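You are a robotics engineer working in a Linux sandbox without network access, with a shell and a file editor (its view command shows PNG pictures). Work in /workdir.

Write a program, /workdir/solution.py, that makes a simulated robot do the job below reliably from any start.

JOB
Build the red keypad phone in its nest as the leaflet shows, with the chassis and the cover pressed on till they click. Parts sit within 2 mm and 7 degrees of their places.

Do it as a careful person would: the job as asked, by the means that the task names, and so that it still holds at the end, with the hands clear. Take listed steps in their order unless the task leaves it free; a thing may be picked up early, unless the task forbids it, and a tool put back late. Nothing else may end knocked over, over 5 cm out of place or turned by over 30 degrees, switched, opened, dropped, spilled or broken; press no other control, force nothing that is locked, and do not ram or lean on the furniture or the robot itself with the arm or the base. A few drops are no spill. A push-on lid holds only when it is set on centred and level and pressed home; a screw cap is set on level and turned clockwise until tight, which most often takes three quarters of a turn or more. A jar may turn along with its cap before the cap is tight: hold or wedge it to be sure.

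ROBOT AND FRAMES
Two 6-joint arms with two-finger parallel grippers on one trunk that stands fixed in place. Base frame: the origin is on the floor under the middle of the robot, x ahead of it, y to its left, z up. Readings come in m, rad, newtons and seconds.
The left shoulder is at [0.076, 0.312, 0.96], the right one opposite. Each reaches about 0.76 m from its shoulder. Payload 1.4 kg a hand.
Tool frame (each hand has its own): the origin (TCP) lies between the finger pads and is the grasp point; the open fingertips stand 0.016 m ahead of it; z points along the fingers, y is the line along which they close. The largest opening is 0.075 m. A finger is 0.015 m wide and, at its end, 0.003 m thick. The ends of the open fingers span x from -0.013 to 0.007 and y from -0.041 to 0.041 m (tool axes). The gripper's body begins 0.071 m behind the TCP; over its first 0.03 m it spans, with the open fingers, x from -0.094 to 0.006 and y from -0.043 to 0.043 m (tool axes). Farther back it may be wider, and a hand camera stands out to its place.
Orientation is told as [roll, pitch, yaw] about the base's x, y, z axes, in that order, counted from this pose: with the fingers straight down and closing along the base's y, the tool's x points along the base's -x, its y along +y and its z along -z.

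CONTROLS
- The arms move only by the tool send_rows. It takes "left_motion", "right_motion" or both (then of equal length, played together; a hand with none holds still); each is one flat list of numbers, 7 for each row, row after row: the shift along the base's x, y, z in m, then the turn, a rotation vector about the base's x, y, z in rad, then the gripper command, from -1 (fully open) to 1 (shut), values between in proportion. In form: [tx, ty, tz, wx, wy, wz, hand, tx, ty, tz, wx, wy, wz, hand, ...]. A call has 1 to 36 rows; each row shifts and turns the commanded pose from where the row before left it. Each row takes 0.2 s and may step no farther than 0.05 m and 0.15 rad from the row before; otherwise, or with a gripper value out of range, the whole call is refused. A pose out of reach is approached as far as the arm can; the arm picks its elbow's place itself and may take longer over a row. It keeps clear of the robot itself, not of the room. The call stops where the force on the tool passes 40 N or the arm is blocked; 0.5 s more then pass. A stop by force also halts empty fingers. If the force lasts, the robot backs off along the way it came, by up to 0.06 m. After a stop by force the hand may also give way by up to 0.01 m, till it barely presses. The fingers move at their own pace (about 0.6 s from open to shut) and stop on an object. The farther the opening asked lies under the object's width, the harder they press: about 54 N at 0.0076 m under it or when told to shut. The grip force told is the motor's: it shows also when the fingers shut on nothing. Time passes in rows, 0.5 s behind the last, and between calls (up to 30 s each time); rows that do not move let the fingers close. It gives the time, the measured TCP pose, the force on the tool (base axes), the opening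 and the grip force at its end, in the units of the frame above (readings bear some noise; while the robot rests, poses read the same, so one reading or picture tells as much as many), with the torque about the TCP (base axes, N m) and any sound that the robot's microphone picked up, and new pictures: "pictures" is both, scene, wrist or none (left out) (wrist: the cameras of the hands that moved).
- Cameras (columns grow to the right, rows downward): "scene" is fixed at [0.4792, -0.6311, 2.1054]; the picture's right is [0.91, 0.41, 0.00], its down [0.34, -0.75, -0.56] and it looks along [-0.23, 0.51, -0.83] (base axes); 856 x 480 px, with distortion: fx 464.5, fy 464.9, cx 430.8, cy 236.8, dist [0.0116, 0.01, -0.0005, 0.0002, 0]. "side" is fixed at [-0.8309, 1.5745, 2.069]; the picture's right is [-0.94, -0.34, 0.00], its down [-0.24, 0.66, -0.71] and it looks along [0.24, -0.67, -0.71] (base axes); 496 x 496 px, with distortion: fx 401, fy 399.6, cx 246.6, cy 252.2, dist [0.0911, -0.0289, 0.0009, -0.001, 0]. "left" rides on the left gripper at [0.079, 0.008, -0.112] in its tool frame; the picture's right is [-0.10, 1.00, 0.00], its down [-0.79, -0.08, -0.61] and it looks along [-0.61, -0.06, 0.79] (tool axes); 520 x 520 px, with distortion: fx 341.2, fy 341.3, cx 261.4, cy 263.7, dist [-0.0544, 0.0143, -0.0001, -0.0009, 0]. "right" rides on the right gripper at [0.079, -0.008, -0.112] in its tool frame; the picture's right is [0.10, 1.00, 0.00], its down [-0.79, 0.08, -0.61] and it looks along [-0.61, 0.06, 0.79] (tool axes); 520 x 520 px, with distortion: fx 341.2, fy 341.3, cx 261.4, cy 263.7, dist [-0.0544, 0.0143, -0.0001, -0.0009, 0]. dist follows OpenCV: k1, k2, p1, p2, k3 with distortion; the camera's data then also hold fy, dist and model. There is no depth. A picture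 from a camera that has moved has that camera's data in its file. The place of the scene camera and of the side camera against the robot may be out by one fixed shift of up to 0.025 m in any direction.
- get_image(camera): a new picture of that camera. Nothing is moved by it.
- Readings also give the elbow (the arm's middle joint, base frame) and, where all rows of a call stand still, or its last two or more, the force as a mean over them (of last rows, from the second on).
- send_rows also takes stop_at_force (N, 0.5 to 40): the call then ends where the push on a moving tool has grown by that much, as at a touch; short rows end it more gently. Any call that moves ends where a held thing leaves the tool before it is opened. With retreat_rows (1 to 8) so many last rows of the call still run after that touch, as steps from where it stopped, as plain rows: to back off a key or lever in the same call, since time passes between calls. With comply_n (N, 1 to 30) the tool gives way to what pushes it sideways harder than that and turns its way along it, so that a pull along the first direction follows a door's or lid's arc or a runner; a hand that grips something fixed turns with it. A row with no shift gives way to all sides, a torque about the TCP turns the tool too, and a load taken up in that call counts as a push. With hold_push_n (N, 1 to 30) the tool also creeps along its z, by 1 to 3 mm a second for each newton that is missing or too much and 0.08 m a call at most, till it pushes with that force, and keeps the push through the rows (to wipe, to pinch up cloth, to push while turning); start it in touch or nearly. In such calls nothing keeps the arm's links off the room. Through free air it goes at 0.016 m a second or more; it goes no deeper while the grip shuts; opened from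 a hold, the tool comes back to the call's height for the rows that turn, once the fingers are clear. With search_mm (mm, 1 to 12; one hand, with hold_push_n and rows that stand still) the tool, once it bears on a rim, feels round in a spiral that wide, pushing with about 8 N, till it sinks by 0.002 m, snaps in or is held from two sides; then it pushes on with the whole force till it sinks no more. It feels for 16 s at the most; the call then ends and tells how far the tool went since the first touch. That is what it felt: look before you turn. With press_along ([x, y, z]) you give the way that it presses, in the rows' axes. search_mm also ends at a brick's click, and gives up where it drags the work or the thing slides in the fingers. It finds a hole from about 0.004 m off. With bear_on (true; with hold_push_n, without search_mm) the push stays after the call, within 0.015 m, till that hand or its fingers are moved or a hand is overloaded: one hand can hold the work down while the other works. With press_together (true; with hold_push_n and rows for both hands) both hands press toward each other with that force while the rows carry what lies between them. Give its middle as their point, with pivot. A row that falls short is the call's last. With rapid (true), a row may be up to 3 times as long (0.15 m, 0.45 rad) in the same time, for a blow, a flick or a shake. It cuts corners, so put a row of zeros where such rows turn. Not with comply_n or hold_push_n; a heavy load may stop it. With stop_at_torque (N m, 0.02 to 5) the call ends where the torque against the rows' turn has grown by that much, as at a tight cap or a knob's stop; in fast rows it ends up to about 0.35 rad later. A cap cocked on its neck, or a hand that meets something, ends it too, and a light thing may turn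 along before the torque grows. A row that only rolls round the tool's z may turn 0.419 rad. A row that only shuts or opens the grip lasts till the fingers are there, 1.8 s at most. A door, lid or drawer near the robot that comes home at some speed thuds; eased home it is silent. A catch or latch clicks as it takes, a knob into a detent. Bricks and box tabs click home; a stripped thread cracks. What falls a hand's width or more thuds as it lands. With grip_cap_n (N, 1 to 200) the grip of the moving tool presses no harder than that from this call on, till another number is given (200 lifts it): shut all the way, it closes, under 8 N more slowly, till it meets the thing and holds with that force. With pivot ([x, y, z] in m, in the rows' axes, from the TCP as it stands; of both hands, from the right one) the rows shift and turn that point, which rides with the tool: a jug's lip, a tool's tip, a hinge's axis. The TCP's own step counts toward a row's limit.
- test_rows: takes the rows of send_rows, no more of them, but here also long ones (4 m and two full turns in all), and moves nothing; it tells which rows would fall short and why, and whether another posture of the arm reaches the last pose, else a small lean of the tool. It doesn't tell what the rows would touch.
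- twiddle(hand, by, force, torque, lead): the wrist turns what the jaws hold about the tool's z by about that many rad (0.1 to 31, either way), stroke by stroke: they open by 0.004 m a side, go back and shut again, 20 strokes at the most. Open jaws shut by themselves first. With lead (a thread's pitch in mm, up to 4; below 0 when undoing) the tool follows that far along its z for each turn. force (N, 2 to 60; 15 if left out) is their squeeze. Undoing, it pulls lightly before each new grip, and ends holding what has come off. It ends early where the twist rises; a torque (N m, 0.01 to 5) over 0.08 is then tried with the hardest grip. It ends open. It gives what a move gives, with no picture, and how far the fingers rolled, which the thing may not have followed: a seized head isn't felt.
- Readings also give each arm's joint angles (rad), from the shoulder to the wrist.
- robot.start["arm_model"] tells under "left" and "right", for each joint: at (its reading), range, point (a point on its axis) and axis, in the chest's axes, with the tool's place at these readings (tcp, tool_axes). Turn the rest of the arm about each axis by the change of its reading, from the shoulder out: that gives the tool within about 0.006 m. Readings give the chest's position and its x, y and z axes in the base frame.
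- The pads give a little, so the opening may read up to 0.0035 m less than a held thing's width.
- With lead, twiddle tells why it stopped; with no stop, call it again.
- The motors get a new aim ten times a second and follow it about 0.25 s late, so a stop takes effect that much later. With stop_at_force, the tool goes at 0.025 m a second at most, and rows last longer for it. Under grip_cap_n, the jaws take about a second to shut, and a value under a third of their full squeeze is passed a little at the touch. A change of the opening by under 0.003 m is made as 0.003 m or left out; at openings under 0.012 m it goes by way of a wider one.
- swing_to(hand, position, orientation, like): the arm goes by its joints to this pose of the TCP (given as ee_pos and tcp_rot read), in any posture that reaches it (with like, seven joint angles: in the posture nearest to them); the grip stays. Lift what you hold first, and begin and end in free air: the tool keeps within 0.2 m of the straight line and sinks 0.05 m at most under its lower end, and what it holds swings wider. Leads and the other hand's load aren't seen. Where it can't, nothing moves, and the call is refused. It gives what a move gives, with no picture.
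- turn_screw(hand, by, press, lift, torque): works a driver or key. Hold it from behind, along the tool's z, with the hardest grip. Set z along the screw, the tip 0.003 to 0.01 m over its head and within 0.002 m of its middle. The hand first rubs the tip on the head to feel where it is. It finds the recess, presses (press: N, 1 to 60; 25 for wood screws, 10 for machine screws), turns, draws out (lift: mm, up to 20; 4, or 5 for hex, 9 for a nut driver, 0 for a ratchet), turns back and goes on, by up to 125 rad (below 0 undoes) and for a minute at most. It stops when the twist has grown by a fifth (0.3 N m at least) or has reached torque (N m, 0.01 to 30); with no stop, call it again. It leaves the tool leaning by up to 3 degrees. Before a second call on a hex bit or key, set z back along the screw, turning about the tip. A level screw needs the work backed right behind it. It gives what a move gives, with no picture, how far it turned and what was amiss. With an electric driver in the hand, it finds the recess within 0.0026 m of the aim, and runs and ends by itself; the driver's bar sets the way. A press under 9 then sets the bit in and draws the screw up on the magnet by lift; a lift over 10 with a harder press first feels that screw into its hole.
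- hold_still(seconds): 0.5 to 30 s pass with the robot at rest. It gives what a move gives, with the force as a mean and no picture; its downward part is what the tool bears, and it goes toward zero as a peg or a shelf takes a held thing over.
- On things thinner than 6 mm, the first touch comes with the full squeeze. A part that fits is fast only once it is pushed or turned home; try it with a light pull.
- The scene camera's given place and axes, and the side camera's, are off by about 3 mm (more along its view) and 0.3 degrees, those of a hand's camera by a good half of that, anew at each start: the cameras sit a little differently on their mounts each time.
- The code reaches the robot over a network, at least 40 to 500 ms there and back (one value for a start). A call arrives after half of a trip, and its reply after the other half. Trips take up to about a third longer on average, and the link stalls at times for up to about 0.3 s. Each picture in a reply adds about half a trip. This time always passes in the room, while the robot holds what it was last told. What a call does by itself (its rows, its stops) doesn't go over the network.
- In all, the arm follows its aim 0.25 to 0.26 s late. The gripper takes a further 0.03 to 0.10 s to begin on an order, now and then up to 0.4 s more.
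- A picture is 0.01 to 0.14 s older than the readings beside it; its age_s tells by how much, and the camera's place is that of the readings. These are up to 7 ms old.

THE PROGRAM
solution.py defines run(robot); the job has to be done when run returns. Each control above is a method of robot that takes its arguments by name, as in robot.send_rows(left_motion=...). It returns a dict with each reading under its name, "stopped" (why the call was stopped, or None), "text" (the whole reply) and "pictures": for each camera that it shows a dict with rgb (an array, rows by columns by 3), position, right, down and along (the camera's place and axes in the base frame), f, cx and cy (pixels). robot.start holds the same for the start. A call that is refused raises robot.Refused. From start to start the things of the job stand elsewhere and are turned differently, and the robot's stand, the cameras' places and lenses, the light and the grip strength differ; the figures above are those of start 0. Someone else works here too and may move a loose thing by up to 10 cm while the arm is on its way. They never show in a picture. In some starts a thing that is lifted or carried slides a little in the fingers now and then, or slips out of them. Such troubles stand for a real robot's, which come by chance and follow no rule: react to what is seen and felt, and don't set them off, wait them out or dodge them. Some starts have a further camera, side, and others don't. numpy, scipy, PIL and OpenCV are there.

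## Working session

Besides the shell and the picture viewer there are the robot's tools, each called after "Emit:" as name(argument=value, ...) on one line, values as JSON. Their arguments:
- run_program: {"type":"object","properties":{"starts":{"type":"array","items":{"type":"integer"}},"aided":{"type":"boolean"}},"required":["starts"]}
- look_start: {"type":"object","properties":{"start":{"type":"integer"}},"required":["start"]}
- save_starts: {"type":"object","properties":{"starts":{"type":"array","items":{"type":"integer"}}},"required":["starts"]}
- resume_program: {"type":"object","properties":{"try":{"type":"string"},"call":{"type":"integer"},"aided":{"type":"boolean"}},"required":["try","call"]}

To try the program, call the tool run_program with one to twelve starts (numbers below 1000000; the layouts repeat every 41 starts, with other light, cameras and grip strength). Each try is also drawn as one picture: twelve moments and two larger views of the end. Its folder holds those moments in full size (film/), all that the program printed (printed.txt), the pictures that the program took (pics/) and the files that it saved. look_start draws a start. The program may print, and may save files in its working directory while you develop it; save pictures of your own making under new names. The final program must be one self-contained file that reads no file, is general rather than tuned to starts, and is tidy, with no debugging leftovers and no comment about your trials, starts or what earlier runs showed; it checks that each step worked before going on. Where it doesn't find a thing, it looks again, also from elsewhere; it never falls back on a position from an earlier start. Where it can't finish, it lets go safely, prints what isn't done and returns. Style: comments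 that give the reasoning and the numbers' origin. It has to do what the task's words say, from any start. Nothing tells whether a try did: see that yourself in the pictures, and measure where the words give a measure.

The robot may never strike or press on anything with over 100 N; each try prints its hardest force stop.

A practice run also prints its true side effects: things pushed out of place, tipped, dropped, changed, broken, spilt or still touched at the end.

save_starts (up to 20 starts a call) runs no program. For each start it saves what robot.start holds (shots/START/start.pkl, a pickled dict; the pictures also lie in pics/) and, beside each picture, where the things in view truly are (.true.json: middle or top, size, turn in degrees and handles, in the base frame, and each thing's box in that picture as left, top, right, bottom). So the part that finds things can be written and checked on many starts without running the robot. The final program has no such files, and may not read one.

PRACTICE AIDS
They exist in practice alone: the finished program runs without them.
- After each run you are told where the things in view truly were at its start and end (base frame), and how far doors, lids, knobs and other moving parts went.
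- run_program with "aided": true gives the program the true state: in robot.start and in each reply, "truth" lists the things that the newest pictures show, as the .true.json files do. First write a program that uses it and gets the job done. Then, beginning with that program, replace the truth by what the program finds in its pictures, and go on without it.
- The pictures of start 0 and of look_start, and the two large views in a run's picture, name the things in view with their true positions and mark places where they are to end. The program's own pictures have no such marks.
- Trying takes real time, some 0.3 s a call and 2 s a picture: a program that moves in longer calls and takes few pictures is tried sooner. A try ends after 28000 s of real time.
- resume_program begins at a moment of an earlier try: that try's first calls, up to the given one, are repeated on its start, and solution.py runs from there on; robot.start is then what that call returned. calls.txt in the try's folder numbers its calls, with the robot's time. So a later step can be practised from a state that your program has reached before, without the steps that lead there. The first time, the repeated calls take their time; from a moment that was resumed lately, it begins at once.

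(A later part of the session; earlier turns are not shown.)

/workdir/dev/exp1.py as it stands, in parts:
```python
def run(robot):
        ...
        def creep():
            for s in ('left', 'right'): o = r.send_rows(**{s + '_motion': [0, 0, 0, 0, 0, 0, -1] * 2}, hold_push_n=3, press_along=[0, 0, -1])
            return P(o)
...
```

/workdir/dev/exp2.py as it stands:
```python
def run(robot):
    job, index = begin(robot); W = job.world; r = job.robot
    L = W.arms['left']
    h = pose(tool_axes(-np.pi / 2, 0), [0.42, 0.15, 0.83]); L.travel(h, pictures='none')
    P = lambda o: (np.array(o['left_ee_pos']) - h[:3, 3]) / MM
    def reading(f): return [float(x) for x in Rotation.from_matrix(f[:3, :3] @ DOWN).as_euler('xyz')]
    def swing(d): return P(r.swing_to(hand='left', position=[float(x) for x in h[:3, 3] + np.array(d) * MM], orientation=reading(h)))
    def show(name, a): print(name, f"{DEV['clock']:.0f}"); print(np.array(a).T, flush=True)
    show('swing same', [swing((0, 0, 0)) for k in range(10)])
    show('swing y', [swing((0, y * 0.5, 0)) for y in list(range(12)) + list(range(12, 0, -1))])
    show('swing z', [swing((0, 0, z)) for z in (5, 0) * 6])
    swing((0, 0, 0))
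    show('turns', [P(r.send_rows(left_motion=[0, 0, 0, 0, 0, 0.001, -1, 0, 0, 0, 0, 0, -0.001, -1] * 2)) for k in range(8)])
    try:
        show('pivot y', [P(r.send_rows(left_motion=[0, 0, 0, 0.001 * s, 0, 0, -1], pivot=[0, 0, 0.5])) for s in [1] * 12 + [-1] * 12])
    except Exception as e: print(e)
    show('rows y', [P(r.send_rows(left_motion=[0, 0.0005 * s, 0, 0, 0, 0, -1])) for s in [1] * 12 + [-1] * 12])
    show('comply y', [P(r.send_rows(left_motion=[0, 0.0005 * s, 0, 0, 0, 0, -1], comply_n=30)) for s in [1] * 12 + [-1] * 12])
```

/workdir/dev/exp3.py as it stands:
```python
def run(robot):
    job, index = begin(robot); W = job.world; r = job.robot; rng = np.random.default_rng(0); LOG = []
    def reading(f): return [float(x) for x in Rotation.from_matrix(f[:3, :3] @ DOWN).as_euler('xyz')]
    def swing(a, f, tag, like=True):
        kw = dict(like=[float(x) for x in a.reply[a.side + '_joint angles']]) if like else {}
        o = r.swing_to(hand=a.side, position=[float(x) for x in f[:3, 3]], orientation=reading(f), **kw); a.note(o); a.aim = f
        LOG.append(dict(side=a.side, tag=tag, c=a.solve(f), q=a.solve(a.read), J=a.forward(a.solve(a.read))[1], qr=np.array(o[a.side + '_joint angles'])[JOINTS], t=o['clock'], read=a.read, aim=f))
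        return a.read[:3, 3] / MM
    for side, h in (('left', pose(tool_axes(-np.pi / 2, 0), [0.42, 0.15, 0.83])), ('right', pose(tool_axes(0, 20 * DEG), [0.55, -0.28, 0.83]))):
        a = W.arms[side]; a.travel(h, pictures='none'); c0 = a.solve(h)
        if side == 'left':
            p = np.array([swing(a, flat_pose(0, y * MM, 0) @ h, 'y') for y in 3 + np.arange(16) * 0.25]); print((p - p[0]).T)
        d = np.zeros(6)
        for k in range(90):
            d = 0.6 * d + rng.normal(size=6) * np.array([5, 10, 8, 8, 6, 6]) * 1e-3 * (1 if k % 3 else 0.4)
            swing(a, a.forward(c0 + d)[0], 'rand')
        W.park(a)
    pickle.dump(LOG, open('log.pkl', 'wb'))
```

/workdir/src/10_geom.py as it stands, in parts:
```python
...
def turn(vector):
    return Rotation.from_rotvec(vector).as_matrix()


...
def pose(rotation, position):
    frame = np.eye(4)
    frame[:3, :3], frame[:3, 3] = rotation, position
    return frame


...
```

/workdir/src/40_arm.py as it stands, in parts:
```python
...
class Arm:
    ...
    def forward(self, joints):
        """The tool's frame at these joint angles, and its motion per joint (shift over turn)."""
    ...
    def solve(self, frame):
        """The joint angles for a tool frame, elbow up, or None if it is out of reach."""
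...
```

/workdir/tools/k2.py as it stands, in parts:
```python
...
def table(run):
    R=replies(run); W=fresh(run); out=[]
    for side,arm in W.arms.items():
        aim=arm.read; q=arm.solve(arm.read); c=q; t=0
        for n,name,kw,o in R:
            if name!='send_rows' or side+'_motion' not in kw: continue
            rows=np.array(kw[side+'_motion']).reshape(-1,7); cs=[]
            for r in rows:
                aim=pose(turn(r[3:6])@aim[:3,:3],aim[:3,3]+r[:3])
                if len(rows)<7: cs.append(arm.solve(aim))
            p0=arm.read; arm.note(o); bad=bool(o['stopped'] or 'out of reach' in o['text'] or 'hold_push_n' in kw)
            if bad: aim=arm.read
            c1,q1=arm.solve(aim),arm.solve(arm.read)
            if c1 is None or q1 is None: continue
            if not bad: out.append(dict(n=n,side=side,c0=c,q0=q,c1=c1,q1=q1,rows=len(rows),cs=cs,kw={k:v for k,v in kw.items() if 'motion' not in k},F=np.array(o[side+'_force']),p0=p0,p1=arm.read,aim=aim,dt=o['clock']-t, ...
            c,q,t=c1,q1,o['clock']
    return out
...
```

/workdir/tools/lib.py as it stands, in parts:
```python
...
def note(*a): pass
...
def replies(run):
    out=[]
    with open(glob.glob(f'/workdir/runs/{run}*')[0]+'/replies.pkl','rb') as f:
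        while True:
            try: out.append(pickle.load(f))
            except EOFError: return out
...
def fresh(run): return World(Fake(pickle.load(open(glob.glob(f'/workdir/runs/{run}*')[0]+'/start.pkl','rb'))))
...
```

View /workdir/start0/pics/000_scene.png

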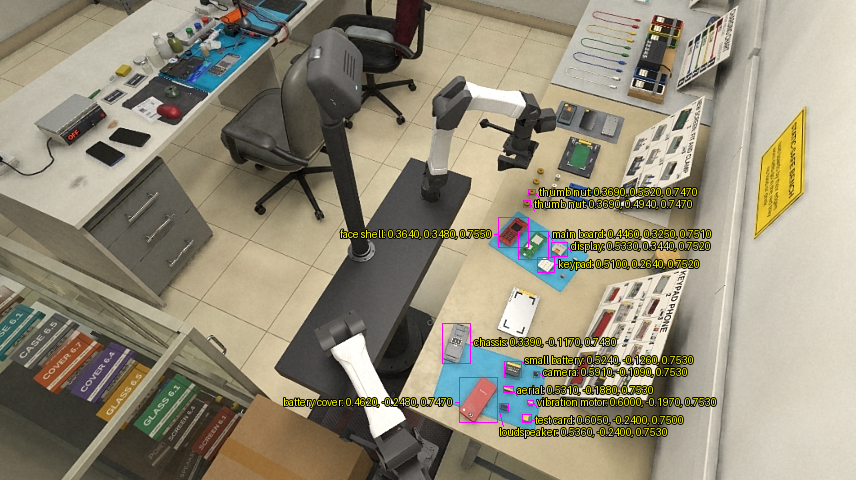

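```bash
cd /workdir && grep -v "stops so far" runs/017_start7/log.txt | cut -c1-200 | sed -n '/step 7/,$p' | head -150; cat runs/017_start7/printed.txt | tail -5
```

```text
[228|90|494] === step 7 vibration motor
[228|90|494] grip right y 30.00
[237|93|516] pick vibration motor 5 miss [-0.7  0.7 -0.8] (0.60 74)
[243|94|524] pick vibration motor 5 miss [-0.8  1.3 -5.6] (0.63 76)
[247|95|529] pick vibration motor 3 miss [-0.7  0.2 -0.4] (0.66 80)
[249|96|534] in hand [-1.3 -0.5 -1.2 -0.0 -0.4 -0.5] (0.42 41) opening -0.80 11.60
[257|97|545] pick vibration motor 5 miss [-1.0  2.4 -2.5] (0.65 79)
[263|98|553] pick vibration motor 5 miss [-1.8  1.3 -2.8] (0.62 73)
[269|99|561] pick vibration motor 5 miss [-0.0 -2.2  5.3] (0.64 78)
[271|100|566] in hand [ 0.3 -2.4 -6.9 -0.6  0.0 -0.2] (0.66 84) opening -16.10 19.30
[279|101|576] pick vibration motor 5 miss [-0.4 -1.5  3.1] (0.65 79)
[283|102|582] pick vibration motor 3 miss [-0.5  0.1 -0.2] (0.65 80)
[285|103|586] in hand [ 0.3  0.0 -0.8 -0.1 -0.1 -0.1] (0.52 54) opening -0.90 11.20
[286|104|592] over  miss [ 5.1 -1.2 15.5  0.4 -1.4  0.2] slid [-0.0 -0.0  0.0  0.0 -0.2 -0.2] F [1.2 1.1 0.2] lag [-0.3  0.7 -1.1] (0.41 42)
[289|105|599] hover miss [ 2.0 -0.9  3.5 -0.2  3.7  0.3] slid [ 2.6  0.0 -0.1 -0.1  3.7  0.0] F [-0.7 -0.5  1.4] lag [-1.3  0.1 -2.7] (0.76 64)
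[294|106|607] hover miss [ 0.3 -1.0  2.9 -0.3 -1.0 -0.3] slid [ 2.1 -0.0 -0.1 -0.4  2.7 -0.2] F [-0.1 -1.2 -0.4] lag [-0.0 -1.1 -1.6] (0.33 23)
[297|107|612] hover miss [ 0.3 -0.0  2.4  0.2 -0.0 -0.1] slid [ 2.0  0.0 -0.1 -0.3  2.7 -0.1] F [ 1.4  0.8 -0.7] lag [1.1 0.2 3.6] (0.57 22)
[298|108|615] down  miss [-0.3  0.2  2.5  0.1  0.2 -0.0] slid [ 2.1  0.0 -0.1 -0.3  2.8 -0.0] F [-1.8 -0.3  1.1] lag [ 0.7  0.6 -3.3] (0.33 23)
[299|109|618] slide miss [-0.1  0.3  2.4  0.0  0.2 -0.2] slid [ 2.1  0.0 -0.1 -0.3  2.8 -0.2] F [-5.2 -3.9  1.6] lag [-1.0  0.3 -4.7] (0.32 22)
[300|110|621] slide miss [0.6 0.4 2.4 0.2 1.2 0.0] slid [ 2.7  0.0 -0.2 -0.2  3.8 -0.1] F [-0.5 -1.2  1.9] lag [-0.4 -1.5 -6.3] (0.66 58)
[304|111|627] hover miss [ 0.4  0.2  1.9  0.1 -1.4 -0.0] slid [ 2.0  0.0 -0.1 -0.3  2.6 -0.1] F [1.9 0.6 0.5] lag [-0.8  3.5  3.0] (0.58 21)
[305|112|630] down  miss [1.7 0.4 2.2 0.2 0.5 0.3] slid [ 2.1  0.0 -0.1  0.3  2.9  0.3] F [0.3 0.8 0.3] lag [0.2 2.1 0.2] (0.67 34)
[306|113|633] slide miss [-0.2  0.5  1.5  0.4 -1.4 -0.1] slid [ 1.3  0.0 -0.1  0.4  1.7  0.3] F [-1.3 -2.4  1.3] lag [-1.9  4.3 -5.1] (0.45 35)
[307|114|636] slide miss [-1.2  0.5  1.4 -0.2 -1.2 -0.5] slid [ 0.2  0.0 -0.0 -0.1  0.9 -0.0] F [1.8 0.8 1.0] lag [-0.2  3.3 -1.7] (0.54 44)
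[312|115|643] hover miss [-0.3 -1.6  2.5 -0.1 -0.5  0.3] slid [-0.1  0.0  0.0 -0.0  0.3  0.2] F [ 1.2  1.7 -0.7] lag [1.4 0.4 3.9] (0.91 37)
[317|116|651] hover miss [ 1.6  2.4  4.5  0.3  2.6 -0.6] slid [ 2.1 -0.0 -0.1 -0.3  2.8 -0.2] F [ 0.9  0.3 -1.0] lag [1.2 1.1 3.0] (0.40 36)
[322|117|659] hover miss [ 0.3 -0.7  2.7 -0.1  0.1 -0.1] slid [ 2.1  0.0 -0.1 -0.4  2.9 -0.2] F [1.0 1.1 0.4] lag [0.2 1.5 4.0] (0.32 22)
[323|118|662] down  miss [-1.0  0.4  3.0  0.4  0.3 -0.2] slid [ 2.1 -0.0 -0.1 -0.2  2.8 -0.4] F [-1.2 -1.2  0.3] lag [-0.1 -0.1 -4.2] (0.58 65)
[324|119|666] slide miss [-1.0  0.5  3.0  0.0  0.1 -0.0] slid [ 2.2 -0.0 -0.1 -0.4  2.8 -0.3] F [-0.6 -0.4  0.9] lag [-0.8 -1.4 -4.9] (0.58 65)
[325|120|669] slide miss [-1.1  0.6  3.0  0.2  0.1  0.1] slid [ 2.2 -0.0 -0.1 -0.3  2.7 -0.2] F [1.6 0.8 2.8] lag [-2.2 -3.1 -7.8] (0.60 67)
[329|121|675] hover miss [-0.9  0.1  3.1 -0.1 -0.1  0.1] slid [ 2.1 -0.0 -0.1 -0.3  2.8 -0.2] F [1.5 0.9 1.7] lag [-2.7 -2.7 -1.9] (0.48 55)
[330|122|678] down  miss [-3.1  0.1  2.8  0.5 -2.3  0.4] slid [-0.1 -0.0  0.0  0.3 -0.0  0.0] F [2.4 1.0 4.5] lag [ -4.3  -5.1 -10.0] (0.48 48)
[335|123|686] hover miss [ 1.4 -1.1  1.7 -0.5  0.4  0.3] slid [-0.2 -0.0  0.0  0.1  0.4  0.0] F [-0.1  0.1  0.6] lag [ 0.6 -2.0  0.3] (0.92 38)
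[338|124|692] hover miss [ 0.8  2.4  3.1  0.2 -0.2 -0.2] slid [-0.1 -0.0  0.0  0.2  0.5  0.1] F [ 3.7  1.7 -1.9] lag [ 2.5 -0.7  2.5] (0.43 32)
[343|125|700] hover miss [ 2.8 -1.9  4.2 -0.5  2.4 -0.0] slid [ 2.0 -0.0 -0.1 -0.1  2.8  0.1] F [1.9 0.6 0.0] lag [3.4 0.3 4.1] (0.56 50)
[344|126|705] down  miss [-2.6  3.0  2.9  0.5 -2.2 -0.2] slid [-0.1 -0.0  0.0  0.2  0.2  0.0] F [ 3.3  1.2 -0.1] lag [-2.1  0.3 -5.0] (0.41 37)
[347|127|711] left  miss [-0.5  2.4  1.3  1.2 -1.6 -0.0] slid [ 1.3 -1.7 -0.4  0.7  0.6  0.2] F [ 0.3  0.6 -0.7] lag [1.3 2.2 6.8] (0.74 69)
[347|127|711] === step 8 torch lamp
[347|127|711] grip right x 20.00
[356|130|731] pick torch lamp 5 miss [-1.2 -0.8  2.7] (0.97 75)
[358|131|734] pick torch lamp 1 miss [-0.5 -0.9 -0.0] (0.88 68)
[360|132|738] in hand [-0.1  1.9  1.6 -0.1  0.2 -0.2] (0.69 33) opening -1.00 26.30
[368|133|748] pick torch lamp 5 miss [-1.3  1.2  0.6] (0.99 76)
[374|134|756] pick torch lamp 5 miss [-0.3  0.6  1.3] (0.99 75)
[378|135|762] pick torch lamp 3 miss [ 0.8  0.1 -0.6] (0.97 74)
[380|136|766] in hand [ 0.0  1.1  1.2  0.2 -0.0  0.4] (0.69 37) opening -1.00 20.40
[388|137|776] pick torch lamp 5 miss [ 3.0 -1.0 -1.9] (0.81 63)
[394|138|784] pick torch lamp 5 miss [ 0.5 -0.5 -0.2] (0.91 70)
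[396|139|789] in hand [-0.0  1.3  1.3  0.2  0.1  0.1] (0.68 36) opening -0.90 17.90
[404|140|800] pick torch lamp 5 miss [-1.7  0.2  0.5] (0.97 75)
[406|141|802] pick torch lamp 1 miss [ 0.3 -0.4  0.0] (0.78 61)
[408|142|807] in hand [ 0.0  3.1  0.7  0.1  0.1 -0.2] (0.68 34) opening -0.90 19.60
[409|143|811] over  miss [ 2.5 -1.9 19.9 -1.0 -1.0 -0.1] slid [-0.0  0.0  0.0 -0.0 -0.0 -0.0] F [-0.9 -1.6 -0.5] lag [-0.2  0.7 -3.2] (0.56 23)
[414|144|822] hover miss [ 0.6 -0.6  2.6  0.4 -0.3  0.0] slid [0.0 0.2 0.0 0.5 0.0 0.0] F [-1.0 -1.9 -0.1] lag [ 0.4  0.6 -2.6] (0.63 17)
[415|145|826] down  miss [-1.6  0.6  2.1 -0.0  0.5  0.2] slid [ 0.0  0.0  0.0 -0.1  0.0  0.0] F [0.1 0.7 0.6] lag [ 0.7  0.5 -3.3] (0.59 21)
[416|146|828] slide miss [-0.7  0.8  1.7  0.7  0.3  0.1] slid [ 0.0  0.1  0.0  0.6 -0.0  0.0] F [-2.5 -2.4  1.2] lag [-0.5 -1.7 -4.0] (0.63 17)
[417|147|832] slide miss [-0.8  0.8  1.7  0.2  0.2  0.1] slid [ 0.0  0.2  0.0  0.6 -0.0  0.0] F [-2.5 -3.3  0.2] lag [-2.0 -1.7 -5.7] (0.65 17)
[422|148|839] hover miss [-0.3  0.5  4.9 -0.8 -0.1 -0.1] slid [-0.0  0.0  0.0 -0.0  0.0  0.0] F [-1.3 -0.3 -0.1] lag [-0.1 -0.6 -2.7] (0.61 21)
[423|149|843] down  miss [-0.1  0.8  1.3  0.9  0.4 -0.1] slid [-0.0  0.1  0.0  0.5 -0.0  0.0] F [2.3 2.0 1.9] lag [-1.3 -0.2 -4.6] (0.65 17)
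[424|150|846] slide miss [-0.2  0.7  1.4  0.5 -0.1 -0.0] slid [-0.0  0.2  0.0  0.6 -0.0  0.0] F [-1.3 -0.8  2.5] lag [ -2.9  -2.1 -10.4] (0.65 17)
[425|151|849] slide miss [-0.3  0.6  1.5  0.2  0.1 -0.0] slid [-0.0  0.1  0.0  0.6 -0.0  0.0] F [-2.7 -0.9  2.0] lag [ -3.4  -2.4 -11.5] (0.65 17)
[430|152|857] hover miss [ 0.3 -0.9  1.4 -1.2  0.0 -0.1] slid [-0.0 -0.0  0.0 -0.2 -0.0  0.0] F [1.2 1.3 0.6] lag [-1.4 -2.1 -2.7] (0.61 21)
[431|153|860] down  miss [ 0.3 -0.8  1.5 -0.4  0.2 -0.1] slid [ 0.0  0.0  0.0 -0.2  0.0  0.0] F [0.4 1.2 2.4] lag [-1.0 -1.0 -3.5] (0.61 21)
[432|154|864] slide miss [ 0.3 -0.7  1.4  0.1 -0.3  0.1] slid [-0.0 -0.0  0.0 -0.2 -0.0  0.0] F [3.7 4.9 2.0] lag [ -1.9  -1.4 -10.6] (0.61 21)
[433|155|867] slide miss [ 0.3 -0.8  1.4  0.1 -0.2  0.1] slid [-0.0  0.0  0.0 -0.2 -0.0  0.0] F [-1.3 -1.4  3.9] lag [ -0.6  -1.0 -10.9] (0.57 21)
[438|156|874] hover miss [-0.4  1.0  1.7  0.2  0.3 -0.1] slid [-0.0  0.0  0.0 -0.0 -0.0  0.0] F [ 6.4  8.2 -0.2] lag [-0.1 -4.1 -2.3] (0.61 21)
[439|157|878] down  miss [-0.4  1.2  1.5  0.6  0.1 -0.0] slid [0.0 0.1 0.0 0.5 0.0 0.0] F [-2.6 -1.8  2.5] lag [-2.5 -4.7 -9.2] (0.61 18)
[440|158|881] slide miss [-0.4  1.2  1.5  0.5  0.2 -0.1] slid [0.0 0.2 0.0 0.6 0.0 0.0] F [-2.8 -3.0  2.7] lag [-3.0 -4.8 -9.5] (0.65 17)
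[441|159|884] slide miss [-0.4  1.2  1.4  0.2  0.0 -0.1] slid [-0.0  0.1  0.0  0.6 -0.1  0.0] F [-0.7 -0.5  1.7] lag [ -4.1  -5.2 -10.8] (0.65 17)
[446|160|892] hover miss [ 1.0 -0.6  1.2 -1.1 -0.2 -0.1] slid [-0.0 -0.0  0.0 -0.2 -0.0  0.0] F [1.0 2.1 1.4] lag [-1.0 -0.9 -1.2] (0.61 21)
[451|161|900] hover miss [ 0.6  2.0  5.2  0.2 -0.4 -0.3] slid [-0.0  0.0  0.0 -0.0 -0.0  0.0] F [-6.1 -6.3  0.3] lag [-0.4 -0.0 -1.1] (0.61 21)
[456|162|908] hover miss [-2.0 -1.1  4.9  0.1 -0.1  0.0] slid [-0.0  0.0  0.0 -0.0 -0.0  0.0] F [-1.3 -0.3  0.3] lag [ 0.2 -1.5 -1.2] (0.61 21)
[457|163|913] down  miss [-0.8 -0.1  0.9  0.1  0.1  0.0] slid [ 0.0  0.0  0.0 -0.2  0.0  0.0] F [0.9 0.9 3.0] lag [-0.0 -3.8 -6.8] (0.61 21)
[460|164|919] left  miss [ 0.2 -0.7  0.9  0.0  1.4  0.1] slid [ 2.7 -0.7 -0.2 -0.3  0.9  0.1] F [-1.3 -1.4 -0.4] lag [2.1 1.1 5.3] (0.87 52)
[460|164|919] === step 9 camera
[460|164|919] grip right x 25.00
[469|167|936] pick camera 5 miss [-1.7 -0.6 -0.2] (0.63 55)
[472|168|940] pick camera 2 miss [ 0.2 -0.9  0.0] (0.64 56)
[474|169|944] in hand [ 0.4  2.7  0.6 -0.1 -0.1  0.5] (0.97 62) opening -0.50 11.90
[475|170|949] over  miss [ 0.8  1.6 17.4 -0.4 -1.1  1.0] slid [ 0.0  0.1  0.0 -0.0 -1.0  0.7] F [0.8 1.4 1.0] lag [-0.4 -0.3  0.0] (0.85 48)
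[480|171|956] hover miss [-1.6  0.8  5.1 -0.4  0.2 -0.3] slid [ 0.0 -0.0 -0.0 -0.5 -1.0  0.7] F [-1.1 -2.4 -0.3] lag [ 1.3  0.2 -2.2] (0.60 37)
[485|172|964] hover miss [-0.4  0.8  3.8  0.9  1.1 -0.6] slid [-0.0  0.2  0.0  0.4 -0.1  0.1] F [0.2 0.4 0.1] lag [-0.4 -0.7 -2.0] (0.53 20)
[486|173|968] down  miss [ 0.2  0.2  1.1 -0.6 -0.7  0.3] slid [-0.0 -0.0 -0.0 -0.2 -0.9  0.7] F [-1.4 -1.1  1.8] lag [-0.2 -1.0 -4.8] (0.58 37)
[487|174|970] slide miss [0.1 0.1 1.3 0.4 0.3 0.2] slid [-0.0 -0.0 -0.0  0.0 -0.7  0.5] F [0.9 0.4 1.3] lag [ 0.2  0.3 -2.1] (0.60 40)
[488|175|973] slide miss [-0.1  0.1  1.3 -0.0 -0.1 -0.1] slid [ 0.0 -0.0 -0.0  0.0 -0.8  0.6] F [-1.0 -1.9  1.7] lag [-0.8 -0.7 -7.6] (0.58 38)
[493|176|981] hover miss [ 0.5 -0.6  1.7 -0.1 -0.3  0.3] slid [-0.0 -0.0 -0.0 -0.1 -1.0  0.7] F [ 2.4  2.9 -0.5] lag [-1.3 -0.5  2.6] (0.56 35)
[494|177|984] down  miss [ 0.6 -0.8  1.6 -0.3  0.1 -0.0] slid [ 0.0 -0.0 -0.0 -0.1 -0.8  0.6] F [1.5 0.3 1.6] lag [-1.2 -1.1 -4.7] (0.56 35)
[495|178|987] slide miss [ 0.5 -1.1  1.7 -0.4  0.0  0.2] slid [-0.0 -0.1 -0.0 -0.2 -1.0  0.7] F [1.3 0.8 2.2] lag [-0.2 -0.8 -6.8] (0.60 39)
[496|179|990] slide miss [ 0.5 -1.1  1.8  0.0 -0.3  0.3] slid [ 0.0 -0.0 -0.0 -0.1 -1.0  0.8] F [2.0 2.0 1.7] lag [ 0.9 -0.6 -8.5] (0.57 36)
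[501|180|997] hover miss [-0.8  0.3  2.0  0.3  0.1 -0.1] slid [ 0.0 -0.1 -0.0  0.1 -1.0  0.7] F [ 0.8  1.0 -1.5] lag [-1.3 -0.3  2.1] (0.61 42)
[502|181|1000] down  miss [-0.4 -0.6  1.8 -0.0  0.4 -0.1] slid [-0.0 -0.0 -0.0 -0.0 -0.6  0.5] F [-0.3  0.4  0.6] lag [-1.3 -1.4 -5.6] (0.62 41)
[503|182|1003] slide miss [-0.3 -0.7  1.8 -0.4 -0.3  0.3] slid [-0.0 -0.0 -0.0 -0.1 -1.0  0.7] F [-3.8 -4.3  2.9] lag [ 1.1 -2.7 -5.2] (0.57 36)
[504|183|1006] slide miss [-0.3 -0.6  1.8 -0.0  0.3 -0.1] slid [-0.0 -0.0 -0.0  0.1 -0.6  0.5] F [0.6 0.5 2.2] lag [ 1.2 -1.1 -3.3] (0.55 35)
[509|184|1014] hover miss [-1.5 -0.3  2.6 -0.1  0.1  0.1] slid [-0.0 -0.0 -0.0  0.0 -1.0  0.7] F [ 5.4  6.2 -1.3] lag [ 1.8 -1.3  2.0] (0.57 36)
[514|185|1021] hover miss [ 0.4 -0.1  5.1  0.2  0.0 -0.0] slid [-0.0 -0.0 -0.0  0.0 -0.8  0.6] F [ 0.2 -1.5  0.2] lag [ 0.3 -0.6 -1.3] (0.56 35)
[515|186|1025] down  miss [-0.5  0.6  1.9  0.4  0.0  0.1] slid [-0.0 -0.1 -0.0  0.1 -1.0  0.7] F [-1.1 -0.9  2.4] lag [ 0.8 -0.1 -4.4] (0.59 39)
[516|187|1028] slide miss [-0.5  0.6  1.8  0.0 -0.0 -0.1] slid [-0.0 -0.1 -0.0  0.1 -0.7  0.5] F [-2.3 -2.1  1.6] lag [-1.1 -1.5 -5.8] (0.62 43)
[517|188|1032] slide miss [-0.5  0.6  1.8  0.1  0.1 -0.2] slid [-0.0 -0.1 -0.0  0.1 -0.7  0.5] F [-0.5  0.6  1.0] lag [-1.5 -2.2 -6.3] (0.64 45)
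[522|189|1039] hover miss [ 1.4 -1.4  3.8 -0.5 -0.6  0.0] slid [ 0.0 -0.0 -0.0  0.0 -0.8  0.6] F [-1.2 -0.6 -0.3] lag [0.3 0.2 0.5] (0.63 37)
[527|190|1047] hover miss [ 0.4  0.8  4.5  0.9  0.8 -0.6] slid [-0.0  1.3  0.1  1.0 -0.0  0.0] F [-0.4  0.2 -0.5] lag [1.2 0.4 3.6] (0.97 13)
[528|191|1050] down  miss [-0.8 -0.9  1.7 -1.0 -0.4  0.8] slid [ 0.0 -0.0 -0.0 -0.1 -0.8  0.6] F [-1.8 -2.0  1.3] lag [-0.0 -1.5 -3.5] (0.58 37)
[529|192|1053] slide miss [-0.4  0.1  1.7 -0.0  0.3 -0.0] slid [-0.0 -0.0 -0.0  0.0 -0.7  0.5] F [3.7 4.0 0.9] lag [ 0.9 -0.9 -1.3] (0.60 41)
[530|193|1056] slide miss [-0.4  0.2  1.6  0.1  0.1 -0.2] slid [-0.0 -0.0 -0.0  0.0 -0.5  0.4] F [-1.3 -1.6  2.0] lag [ 0.6 -2.3 -6.8] (0.58 38)
[533|194|1062] left  miss [1.6 0.5 1.7 0.1 1.0 0.3] slid [ 2.5 -0.0  0.0 -0.0  0.8  0.5] F [0.0 0.8 0.5] lag [0.7 1.3 5.4] (0.28 10)
[533|194|1062] === step 10 aerial
[533|194|1062] grip right y -0.00
[542|197|1083] pick aerial 5 miss [ 2.0 -1.4  0.6] (0.74 61)
[548|198|1091] pick aerial 5 miss [-1.0 -0.8  1.3] (0.73 60)
[554|199|1099] pick aerial 5 miss [-0.4  1.2 -0.9] (0.76 62)
[556|200|1104] in hand [-0.5  0.3  1.6  0.4 -0.1  0.5] (0.62 42) opening -0.50 9.80
[562|201|1111] pick aerial 3 miss [-0.6 -0.7  0.8] (0.76 62)
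[564|202|1113] pick aerial 1 miss [-0.4 -0.2 -1.2] (0.71 59)
[568|203|1118] pick aerial 3 miss [-0.9 -0.2  0.5] (0.73 60)
[570|204|1123] in hand [ 0.5 -0.1 -0.7  0.4 -0.0  2.0] (0.62 42) opening -0.50 10.60
[571|205|1127] over  miss [-1.7  4.1 18.5  0.1  0.9  0.4] slid [ 0.1  0.0  0.0  0.0 -0.1 -0.0] F [-0.8  0.4  1.2] lag [-0.4 -0.3  0.5] (0.60 42)
[576|206|1136] hover miss [-0.8  0.4  1.5  0.1  0.3  0.2] slid [-0.1 -0.0  0.0  0.1 -0.2  0.2] F [ 1.8  1.8 -0.1] lag [0.9 0.9 2.8] (0.58 39)
[577|207|1139] down  miss [-0.3 -0.1  0.8 -0.2 -0.0 -0.1] slid [-0.1 -0.0  0.0  0.1 -0.1  0.1] F [-1.1 -1.0  0.1] lag [ 0.3 -0.1 -2.3] (0.56 37)
[580|208|1145] left  miss [-0.2  0.4  0.5 -0.1  0.6 -0.1] slid [ 0.2  0.4 -0.0 -0.1  0.5  0.0] F [-0.2 -0.1 -1.1] lag [1.3 1.4 5.9] (0.94 70)
[580|208|1145] === step 11 loudspeaker
[580|208|1145] grip right y 10.00
[589|211|1162] pick loudspeaker 5 miss [ 1.0  0.3 -0.2] (0.83 129)
[591|212|1167] in hand [-1.2 -0.2  0.9  0.0 -0.4 -0.2] (0.53 66) opening -0.30 13.70
[592|213|1172] over  miss [ 2.3  0.4 21.5  0.5 -1.3  0.4] slid [ 1.2  0.0 -0.1  0.2 -1.5  0.2] F [ 0.4 -0.1  0.9] lag [-0.7 -1.1 -3.2] (0.52 67)
[597|214|1182]    weak look nest (0.56 332)
[597|214|1182] hover miss [ 0.3  0.3  3.8 -0.8  0.5 -0.5] slid [ 1.1  0.0 -0.0 -0.4 -0.7 -0.4] F [-0.7 -0.7  0.3] lag [-0.4 -0.1 -2.7] (0.48 56)
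[598|215|1188]    weak look nest (0.54 328)
[598|215|1188] down  miss [ 0.2  0.3  1.3 -0.0  0.8 -0.4] slid [ 1.1  0.0 -0.0 -0.2 -0.1 -0.3] F [1.5 0.8 2.0] lag [-2.1  0.6 -6.5] (0.54 61)
[599|216|1193]    weak look nest (0.53 321)
[599|216|1193] slide miss [ 0.7  0.2  1.9  0.0  0.3 -0.0] slid [ 1.1  0.0 -0.0 -0.5  0.1 -0.5] F [-1.3 -2.5  0.8] lag [-1.8  1.2 -6.7] (0.49 55)
[600|217|1198]    weak look nest (0.54 333)
[600|217|1198] slide miss [ 0.8  0.5  2.0 -0.1 -0.4 -0.2] slid [ 1.0  0.0 -0.0 -0.5 -0.1 -0.6] F [-2.5 -2.2  3.0] lag [-2.1  1.7 -8.0] (0.52 57)
[605|218|1208]    weak look nest (0.52 330)
[605|218|1208] hover miss [-0.4 -0.2  2.0  0.3  0.2  0.5] slid [ 1.1  0.0 -0.0 -0.5  0.5 -0.6] F [-1.6 -3.1 -0.3] lag [-1.7  4.5 -1.7] (0.53 69)
[606|219|1214]    weak look nest (0.55 342)
[606|219|1214] down  miss [-0.5 -0.2  1.7  0.2 -0.4  0.3] slid [ 1.1  0.0 -0.0 -0.4  0.2 -0.4] F [-2.3 -1.7  1.8] lag [-1.9  3.1 -6.8] (0.51 64)
[607|220|1220]    weak look nest (0.56 336)
[607|220|1220] slide miss [-0.7 -0.3  1.5  0.1 -0.3 -0.1] slid [ 1.0 -0.0 -0.0 -0.4  0.0 -0.5] F [-1.1 -2.2  1.0] lag [-0.8  3.2 -5.1] (0.57 67)
[608|221|1226]    weak look nest (0.57 335)
[608|221|1226] slide miss [-0.8 -0.3  1.4  0.2  0.0 -0.3] slid [ 1.1  0.0 -0.0 -0.5 -0.3 -0.5] F [0.8 1.0 3.1] lag [-0.1  2.7 -5.6] (0.57 63)
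[613|222|1235]    weak look nest (0.60 352)
[613|222|1235] hover miss [-0.9  0.1  1.3 -0.0  0.6  0.2] slid [ 1.0  0.0 -0.0 -0.3  0.4 -0.4] F [2.4 0.0 0.8] lag [-0.8  1.3  1.4] (0.55 63)
[614|223|1241]    weak look nest (0.56 341)
[614|223|1241] down  miss [-0.8 -0.1  1.4  0.3 -0.1  0.1] slid [ 1.0 -0.0 -0.0 -0.3 -0.1 -0.4] F [-0.8 -2.3  0.4] lag [-1.8 -0.5 -4.8] (0.49 55)
[615|224|1246]    weak look nest (0.58 347)
[615|224|1246] slide miss [-0.7 -0.2  1.2 -0.1 -0.0 -0.4] slid [ 1.0 -0.0 -0.0 -0.6  0.1 -0.7] F [2.3 2.6 1.5] lag [-2.1 -1.1 -6.7] (0.61 67)
[616|225|1251] slide miss [-0.8  0.1  1.1  0.6  0.3  0.3] slid [ 1.0  0.0 -0.0 -0.1  0.5 -0.0] F [1.1 2.0 2.2] lag [-0.5 -0.9 -4.9] (0.68 75)
[621|226|1260]    weak look nest (0.56 349)
[621|226|1260] hover miss [-0.5 -0.5  3.3 -0.6 -1.3 -0.6] slid [ 1.0 -0.0 -0.0 -0.2 -0.6 -0.3] F [-0.2  0.0 -0.6] lag [0.7 0.2 2.8] (0.34 38)
[622|227|1266]    weak look nest (0.57 351)
[622|227|1266] down  miss [-0.4 -0.4  1.1  0.2  0.1 -0.2] slid [ 1.0  0.0 -0.0 -0.4 -0.7 -0.4] F [2.3 3.5 1.4] lag [ 1.1 -0.9  0.1] (0.46 50)
    self.see(arm, nest, part)
    ~~~~~~~~^^^^^^^^^^^^^^^^^
  File "solution.py", line 1072, in see
    raise Trouble(f'the {root.name} is not where it was')
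<run_path>.Trouble: the nest is not where it was
```

```bash
cd /workdir && cat tools/k7.py; cat > tools/m1.py <<'EOF'
import lib; from lib import *
run=sys.argv[1]; a,b=int(sys.argv[2]),int(sys.argv[3])
W=fresh(run); R=replies(run)
aims={s:W.arms[s].read for s in W.arms}; last={}
np.set_printoptions(precision=1,suppress=True,linewidth=220,floatmode='fixed')
for n,name,kw,o in R:
    if name!='send_rows': continue
    s='left' if 'left_motion' in kw else 'right'; arm=W.arms[s]
    rows=np.array(kw[s+'_motion']).reshape(-1,7)
    for r in rows: aims[s]=pose(turn(r[3:6])@aims[s][:3,:3],aims[s][:3,3]+r[:3])
    arm.note({**o,'pictures':{}})
    if o['stopped'] or 'out of reach' in o['text'] or 'hold_push_n' in kw: aims[s]=arm.read
    if a-1<=n<=b:
        qc,qr=arm.solve(aims[s]),arm.solve(arm.read)
        if s in last and n>=a: print(n,len(rows),'dcmd',(qc-last[s][0])*1e3,'dread',(qr-last[s][1])*1e3,'lag',(qc-qr)*1e3,'dxyz',(arm.read[:3,3]-last[s][2])*1e3)
        last[s]=qc,qr,arm.read[:3,3]
print(qr, np.round(arm.forward(qr)[1],2))
EOF
export OMP_NUM_THREADS=1 OPENBLAS_NUM_THREADS=1; python tools/m1.py 017_start7 231 285
```

```text
import lib; from lib import *
np.set_printoptions(precision=1,suppress=True,linewidth=200,floatmode='fixed')
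L=pickle.load(open('/workdir/runs/020_start4/log.pkl','rb'))
for side in('left','right'):
    D=[d for d in L if d['side']==side and d['tag']=='rand']; c=np.array([d['c'] for d in D])*1e3; q=np.array([d['q'] for d in D])*1e3; J=D[0]['J']
    dc=np.diff(c,axis=0); l=c-q; x=c[1:]-q[:-1]; y=l[1:]
    def cv(X,y,lam=1.):
        X=np.c_[X,np.ones(len(X))]; H=X@np.linalg.solve(X.T@X+lam*np.eye(X.shape[1]),X.T); return (y-H@y)/(1-np.diag(H))
    S=np.array([3,8,5,5,5,4])
    for n,F in(('own',lambda j:np.c_[np.clip(x[:,j],-S[j],S[j]),x[:,j]]),('l0',lambda j:np.c_[np.clip(x[:,j],-S[j],S[j]),x[:,j],l[:-1,j]]),('cross',lambda j:np.c_[np.clip(x,-S,S),dc,x[:,j]])):
        R=np.array([cv(F(j),y[:,j]) for j in range(6)]).T; print(side,n,R.std(0),(R@J[:3].T).std(0)*10)
    if side=='left':
        for k in range(24): print('dc',dc[k],'free',x[k],'dq',x[k]-y[k],'|dp|',np.linalg.norm(J[:3]@dc[k]).round(1))
231 7 dcmd [  9.0  23.3  47.4 -55.2  -2.5  -8.9] dread [  6.0  20.8  57.5 -59.8  -4.6 -14.1] lag [  3.9   7.7 -11.8   2.3   0.3   0.7] dxyz [ -3.9   3.9 -24.9]
232 3 dcmd [ -2.3   9.6 -19.9  -3.1   5.4  10.9] dread [  1.3  17.8 -32.6   1.3   5.9   7.5] lag [ 0.3 -0.6  0.9 -2.1 -0.1  4.2] dxyz [ 4.7 -0.3 -0.9]
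233 3 dcmd [ -6.1 -20.8  28.1  -4.9  -8.2  -5.7] dread [-4.9 -9.6 22.2 -0.4 -8.8 -2.2] lag [ -0.9 -11.8   6.8  -6.6   0.5   0.7] dxyz [-3.8 -1.1 -0.5]
234 3 dcmd [ 8.0  5.9 -5.0 -4.7 11.0  0.5] dread [ 6.0  0.5  3.4 -7.8  7.6  1.0] lag [ 1.1 -6.4 -1.7 -3.6  3.9  0.2] dxyz [ 0.6  1.9 -1.4]
235 3 dcmd [-9.5  1.3 -8.4  9.3 -7.0 -0.9] dread [-5.8 -5.0 -6.3  4.8 -3.1 -2.0] lag [-2.6 -0.1 -3.7  1.0  0.1  1.4] dxyz [ 1.8 -2.6  4.3]
236 3 dcmd [ 8.9 12.1  6.0 -5.2  1.8  2.7] dread [ 4.3  6.3  5.8 -5.2  3.1  3.2] lag [ 2.1  5.8 -3.5  0.9 -1.2  1.0] dxyz [-1.8  1.8 -4.8]
238 3 dcmd [-6.8 -3.1 -3.1 -0.3 -2.5  1.1] dread [ -3.1   4.6 -16.9  10.2  -1.7  -1.8] lag [-1.6 -2.0 10.3 -9.6 -2.0  3.9] dxyz [ 1.4 -1.4  2.0]
239 3 dcmd [  3.1 -15.3  21.4 -13.9   0.3   4.1] dread [  1.5 -10.5  31.4 -23.8  -1.6   1.8] lag [-0.1 -6.8  0.3  0.3 -0.0  6.2] dxyz [-0.9  1.1 -2.5]
240 3 dcmd [ -0.5  17.4 -23.4  19.9   4.4   0.6] dread [ -0.5   5.7 -19.3  18.2   3.3   4.5] lag [-0.1  5.0 -3.8  2.0  1.0  2.4] dxyz [-0.4 -0.8  1.8]
241 3 dcmd [  0.1  -2.2  10.4 -11.8  -3.7  -7.8] dread [ 1.1 -2.1  4.3 -4.7  0.4 -4.0] lag [-1.2  4.9  2.2 -5.2 -3.1 -1.4] dxyz [0.5 0.5 0.0]
242 3 dcmd [-1.9  2.1 -3.7  0.4 -3.0  1.3] dread [ -1.3  -0.3  23.4 -21.5  -2.2  -0.1] lag [ -1.8   7.3 -24.8  16.8  -3.9  -0.1] dxyz [-1.1 -0.3 -5.6]
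244 4 dcmd [ -3.7   3.5 -32.5  31.2  -0.5  -0.5] dread [ -2.4  11.1 -60.7  52.3  -2.4  -0.8] lag [-3.1 -0.3  3.4 -4.4 -2.0  0.2] dxyz [ 1.8 -0.9  9.7]
245 4 dcmd [  1.1 -20.4  41.7 -35.1   4.0   0.1] dread [  0.2  -3.2  24.9 -23.7   2.3  -0.6] lag [ -2.1 -17.6  20.3 -15.8  -0.3   0.9] dxyz [-0.3 -0.3 -4.7]
246 3 dcmd [ 0.5 -5.0  7.9 -3.6 -1.4  1.3] dread [ 0.8 -2.5  3.9 -1.7  0.0  0.9] lag [ -2.4 -20.0  24.3 -17.6  -1.8   1.4] dxyz [-0.2  0.4  0.3]
248 1 dcmd [  2.4  20.0 -24.1  17.4   1.8  -1.4] dread [ 0.7 -4.5  7.9 -3.2 -0.0 -0.3] lag [-0.7  4.4 -7.7  3.1  0.0  0.3] dxyz [-0.5  0.4  0.3]
249 6 dcmd [0.0 0.0 0.0 0.0 0.0 0.0] dread [  0.2   5.4 -14.7   9.3   0.0   0.2] lag [-0.9 -0.9  7.1 -6.2 -0.0  0.1] dxyz [0.7 0.1 1.0]
250 1 dcmd [ 0.9  0.8 -6.9  6.1 -0.0 -0.1] dread [-0.1 -1.2 -7.4  5.1 -0.5 -0.2] lag [ 0.1  1.1  7.6 -5.2  0.5  0.3] dxyz [1.0 0.0 2.5]
251 3 dcmd [0.0 0.0 0.0 0.0 0.0 0.0] dread [  0.6  -1.7  25.0 -17.3   0.1   0.3] lag [ -0.4   2.7 -17.4  12.0   0.4   0.0] dxyz [-2.3  0.3 -5.5]
252 3 dcmd [  8.9 -11.5   4.8  -9.1  11.7  18.2] dread [  5.1  -0.7 -23.0  12.7   8.7   7.1] lag [ 3.4 -8.0 10.4 -9.8  3.4 11.1] dxyz [2.8 1.3 5.9]
253 4 dcmd [ -0.8  -4.4  26.3 -18.2  -0.3   8.4] dread [ -0.2 -13.2  40.0 -26.7  -0.1  14.7] lag [ 2.8  0.7 -3.3 -1.4  3.2  4.8] dxyz [-2.5  0.0 -3.4]
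254 3 dcmd [ -0.0  21.6 -23.4  15.9  -0.0 -12.0] dread [  1.4   9.7 -14.2  10.5   3.1  -4.2] lag [  1.4  12.6 -12.6   4.0   0.1  -3.1] dxyz [-0.4  0.2 -1.5]
255 3 dcmd [-5.0 -5.8 -0.2 -7.0 -8.4 -1.7] dread [ -3.2   6.9 -15.2   2.6  -5.2  -3.0] lag [-0.4 -0.1  2.4 -5.6 -3.2 -1.9] dxyz [ 2.4 -0.9  0.6]
256 3 dcmd [  4.2 -15.7  21.4  -6.7   5.7   1.9] dread [ 2.4 -6.6 18.8 -7.6  1.3  0.0] lag [ 1.4 -9.2  5.0 -4.8  1.3  0.0] dxyz [-2.1  1.1 -1.5]
258 4 dcmd [-11.0  24.6 -40.2  28.2 -12.9 -18.0] dread [ -5.1   5.7 -19.3  12.7  -2.8 -10.2] lag [ -4.6   9.7 -15.9  10.7  -8.8  -7.8] dxyz [ 1.7 -2.3  2.1]
259 3 dcmd [  1.0   6.2 -13.3   8.6  -5.6  -6.1] dread [ -1.0  11.1 -29.2  21.8  -9.6 -12.3] lag [-2.6  4.9  0.0 -2.4 -4.9 -1.6] dxyz [1.0 1.0 2.1]
260 3 dcmd [  4.3 -16.1  22.2 -19.5   9.9  11.6] dread [  2.6  -8.5  27.0 -21.3   5.4   5.3] lag [-0.9 -2.8 -4.8 -0.7 -0.4  4.7] dxyz [-0.8  0.5 -2.7]
261 3 dcmd [ -2.5  15.8 -19.9  15.7  -4.4   0.2] dread [ -2.0  -0.9 -10.1   5.9  -2.3   2.3] lag [ -1.4  13.9 -14.6   9.1  -2.4   2.6] dxyz [ 1.4 -0.7  3.1]
262 3 dcmd [ 1.8  5.3 -0.7  2.0  1.5 -4.0] dread [ 0.4 10.5  0.9 -0.7 -0.5 -0.4] lag [  0.1   8.6 -16.3  11.7  -0.4  -1.0] dxyz [-2.1  0.3 -5.6]
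264 3 dcmd [ -6.7  -0.9 -11.7   9.3   0.7  -3.0] dread [ -3.2  14.2 -45.9  30.9  -0.9  -4.2] lag [-3.4 -6.4 17.9 -9.9  1.2  0.2] dxyz [ 2.3 -1.6  4.4]
265 3 dcmd [  0.3 -26.0  42.7 -29.0   2.2   5.7] dread [ -1.9 -22.2  59.3 -38.2   3.2   3.3] lag [ -1.2 -10.2   1.3  -0.7   0.2   2.7] dxyz [-2.4 -1.5 -3.8]
266 3 dcmd [  5.6  20.9 -33.0  23.9  -4.3  -2.2] dread [  3.4   8.0 -39.2  26.1  -1.3   1.0] lag [ 1.0  2.7  7.4 -2.9 -2.8 -0.5] dxyz [2.5 2.0 5.9]
267 3 dcmd [ -4.4  -1.0  22.6 -16.9  -0.4  -3.7] dread [ -4.2   3.3  28.2 -16.2  -2.2  -1.3] lag [ 0.7 -1.6  1.8 -3.6 -0.9 -2.9] dxyz [-4.1 -1.8 -8.8]
268 4 dcmd [  6.8 -13.5 -21.3  13.5   4.0  -0.5] dread [  6.5  -6.8 -26.7  14.3   2.7  -7.2] lag [ 1.0 -8.2  7.2 -4.4  0.4  3.8] dxyz [ 5.1  2.9 10.2]
270 1 dcmd [-1.0  8.3 -7.3  4.5 -0.3 -3.7] dread [-1.4 -4.6 15.5 -9.0 -0.3 -0.4] lag [  1.4   4.6 -15.6   9.1   0.3   0.4] dxyz [-1.0 -0.7 -1.6]
271 6 dcmd [0.0 0.0 0.0 0.0 0.0 0.0] dread [-0.5 -9.7  5.9 -0.7 -0.5 -3.5] lag [  1.9  14.4 -21.5   9.8   0.7   4.0] dxyz [ 0.6 -0.2  3.5]
272 1 dcmd [ -1.9 -14.3  21.3  -9.6  -0.7  -4.0] dread [-0.6  1.4 -6.4  5.3 -0.0 -0.6] lag [ 0.6 -1.3  6.2 -5.1  0.1  0.6] dxyz [ 0.2 -0.3  0.9]
273 3 dcmd [0.0 0.0 0.0 0.0 0.0 0.0] dread [ -0.3  -6.1  29.2 -17.2  -0.7   0.5] lag [  0.9   4.8 -23.1  12.1   0.8   0.1] dxyz [-2.5  0.0 -4.3]
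274 3 dcmd [  0.3  17.1 -11.2  -4.5  -0.8   7.3] dread [ -0.3  16.1 -24.4   3.8  -0.4   1.9] lag [ 1.4  5.9 -9.9  3.9  0.5  5.5] dxyz [ 2.5 -0.1 -1.9]
275 3 dcmd [  0.8 -17.9  24.7  -6.8  -0.1   2.6] dread [  0.7 -13.1  37.3 -14.6   0.8  -1.2] lag [  1.5   1.1 -22.5  11.7  -0.4   9.3] dxyz [-4.0  0.3 -2.9]
276 3 dcmd [ -0.3  19.7 -26.9  15.2  -1.4   4.2] dread [  0.5   2.9 -13.6   7.0  -0.5   7.5] lag [  0.7  17.9 -35.8  19.9  -1.3   6.0] dxyz [1.1 0.4 2.0]
277 3 dcmd [-1.3  4.4 -6.0  0.7 -0.4 -8.4] dread [  0.2   8.3 -25.3  12.3   0.6   0.7] lag [ -0.9  14.0 -16.5   8.2  -2.3  -3.0] dxyz [2.2 0.0 2.2]
278 3 dcmd [ -1.7 -15.4  26.9 -17.0  -1.4  -4.5] dread [-0.7 -1.7  2.6 -0.1 -0.1 -7.1] lag [-1.9  0.4  7.8 -8.7 -3.6 -0.4] dxyz [ 0.0 -0.4  0.2]
280 3 dcmd [ -1.0  -4.6  20.6 -14.7  -1.4  11.2] dread [ -2.2   1.3  22.7 -15.6  -3.1   3.7] lag [-0.6 -5.6  5.8 -7.8 -1.8  7.0] dxyz [-2.7 -0.6 -6.3]
281 3 dcmd [ 3.8 -5.9 -5.7  2.4  4.9  1.5] dread [ 1.9 -3.7  4.3 -5.1  0.6  0.3] lag [ 1.3 -7.8 -4.2 -0.3  2.5  8.3] dxyz [0.7 0.9 0.8]
282 3 dcmd [-1.0 -0.6 -9.1 10.9  1.6  1.4] dread [ -0.6   2.3 -13.8  11.8  -0.0  -0.6] lag [  0.8 -10.7   0.6  -1.2   4.1  10.4] dxyz [ 0.5 -0.3  2.3]
284 1 dcmd [ -0.8  10.6  -0.4   1.1  -4.1 -10.4] dread [ 1.8 -3.5  3.6 -3.3  0.4  3.1] lag [-1.8  3.5 -3.4  3.2 -0.4 -3.1] dxyz [0.3 0.9 0.9]
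285 6 dcmd [0.0 0.0 0.0 0.0 0.0 0.0] dread [-2.8  3.7 -6.7  3.8 -0.1 -5.5] lag [ 1.0 -0.3  3.2 -0.7 -0.3  2.4] dxyz [ 0.5 -1.5 -0.2]
[-0.0  1.3  0.6  1.1  1.1 -1.4] [[-0.0 -0.2 -0.3 -0.2  0.0 -0.0]
 [ 0.5  0.0  0.0  0.0 -0.2  0.0]
 [ 0.0 -0.5 -0.3 -0.0 -0.0 -0.0]
 [ 0.0  0.0  0.0  0.0 -1.0  0.1]
 [ 0.0  1.0  1.0  1.0  0.0  0.5]
 [ 1.0  0.0  0.0  0.0 -0.1 -0.9]]
```

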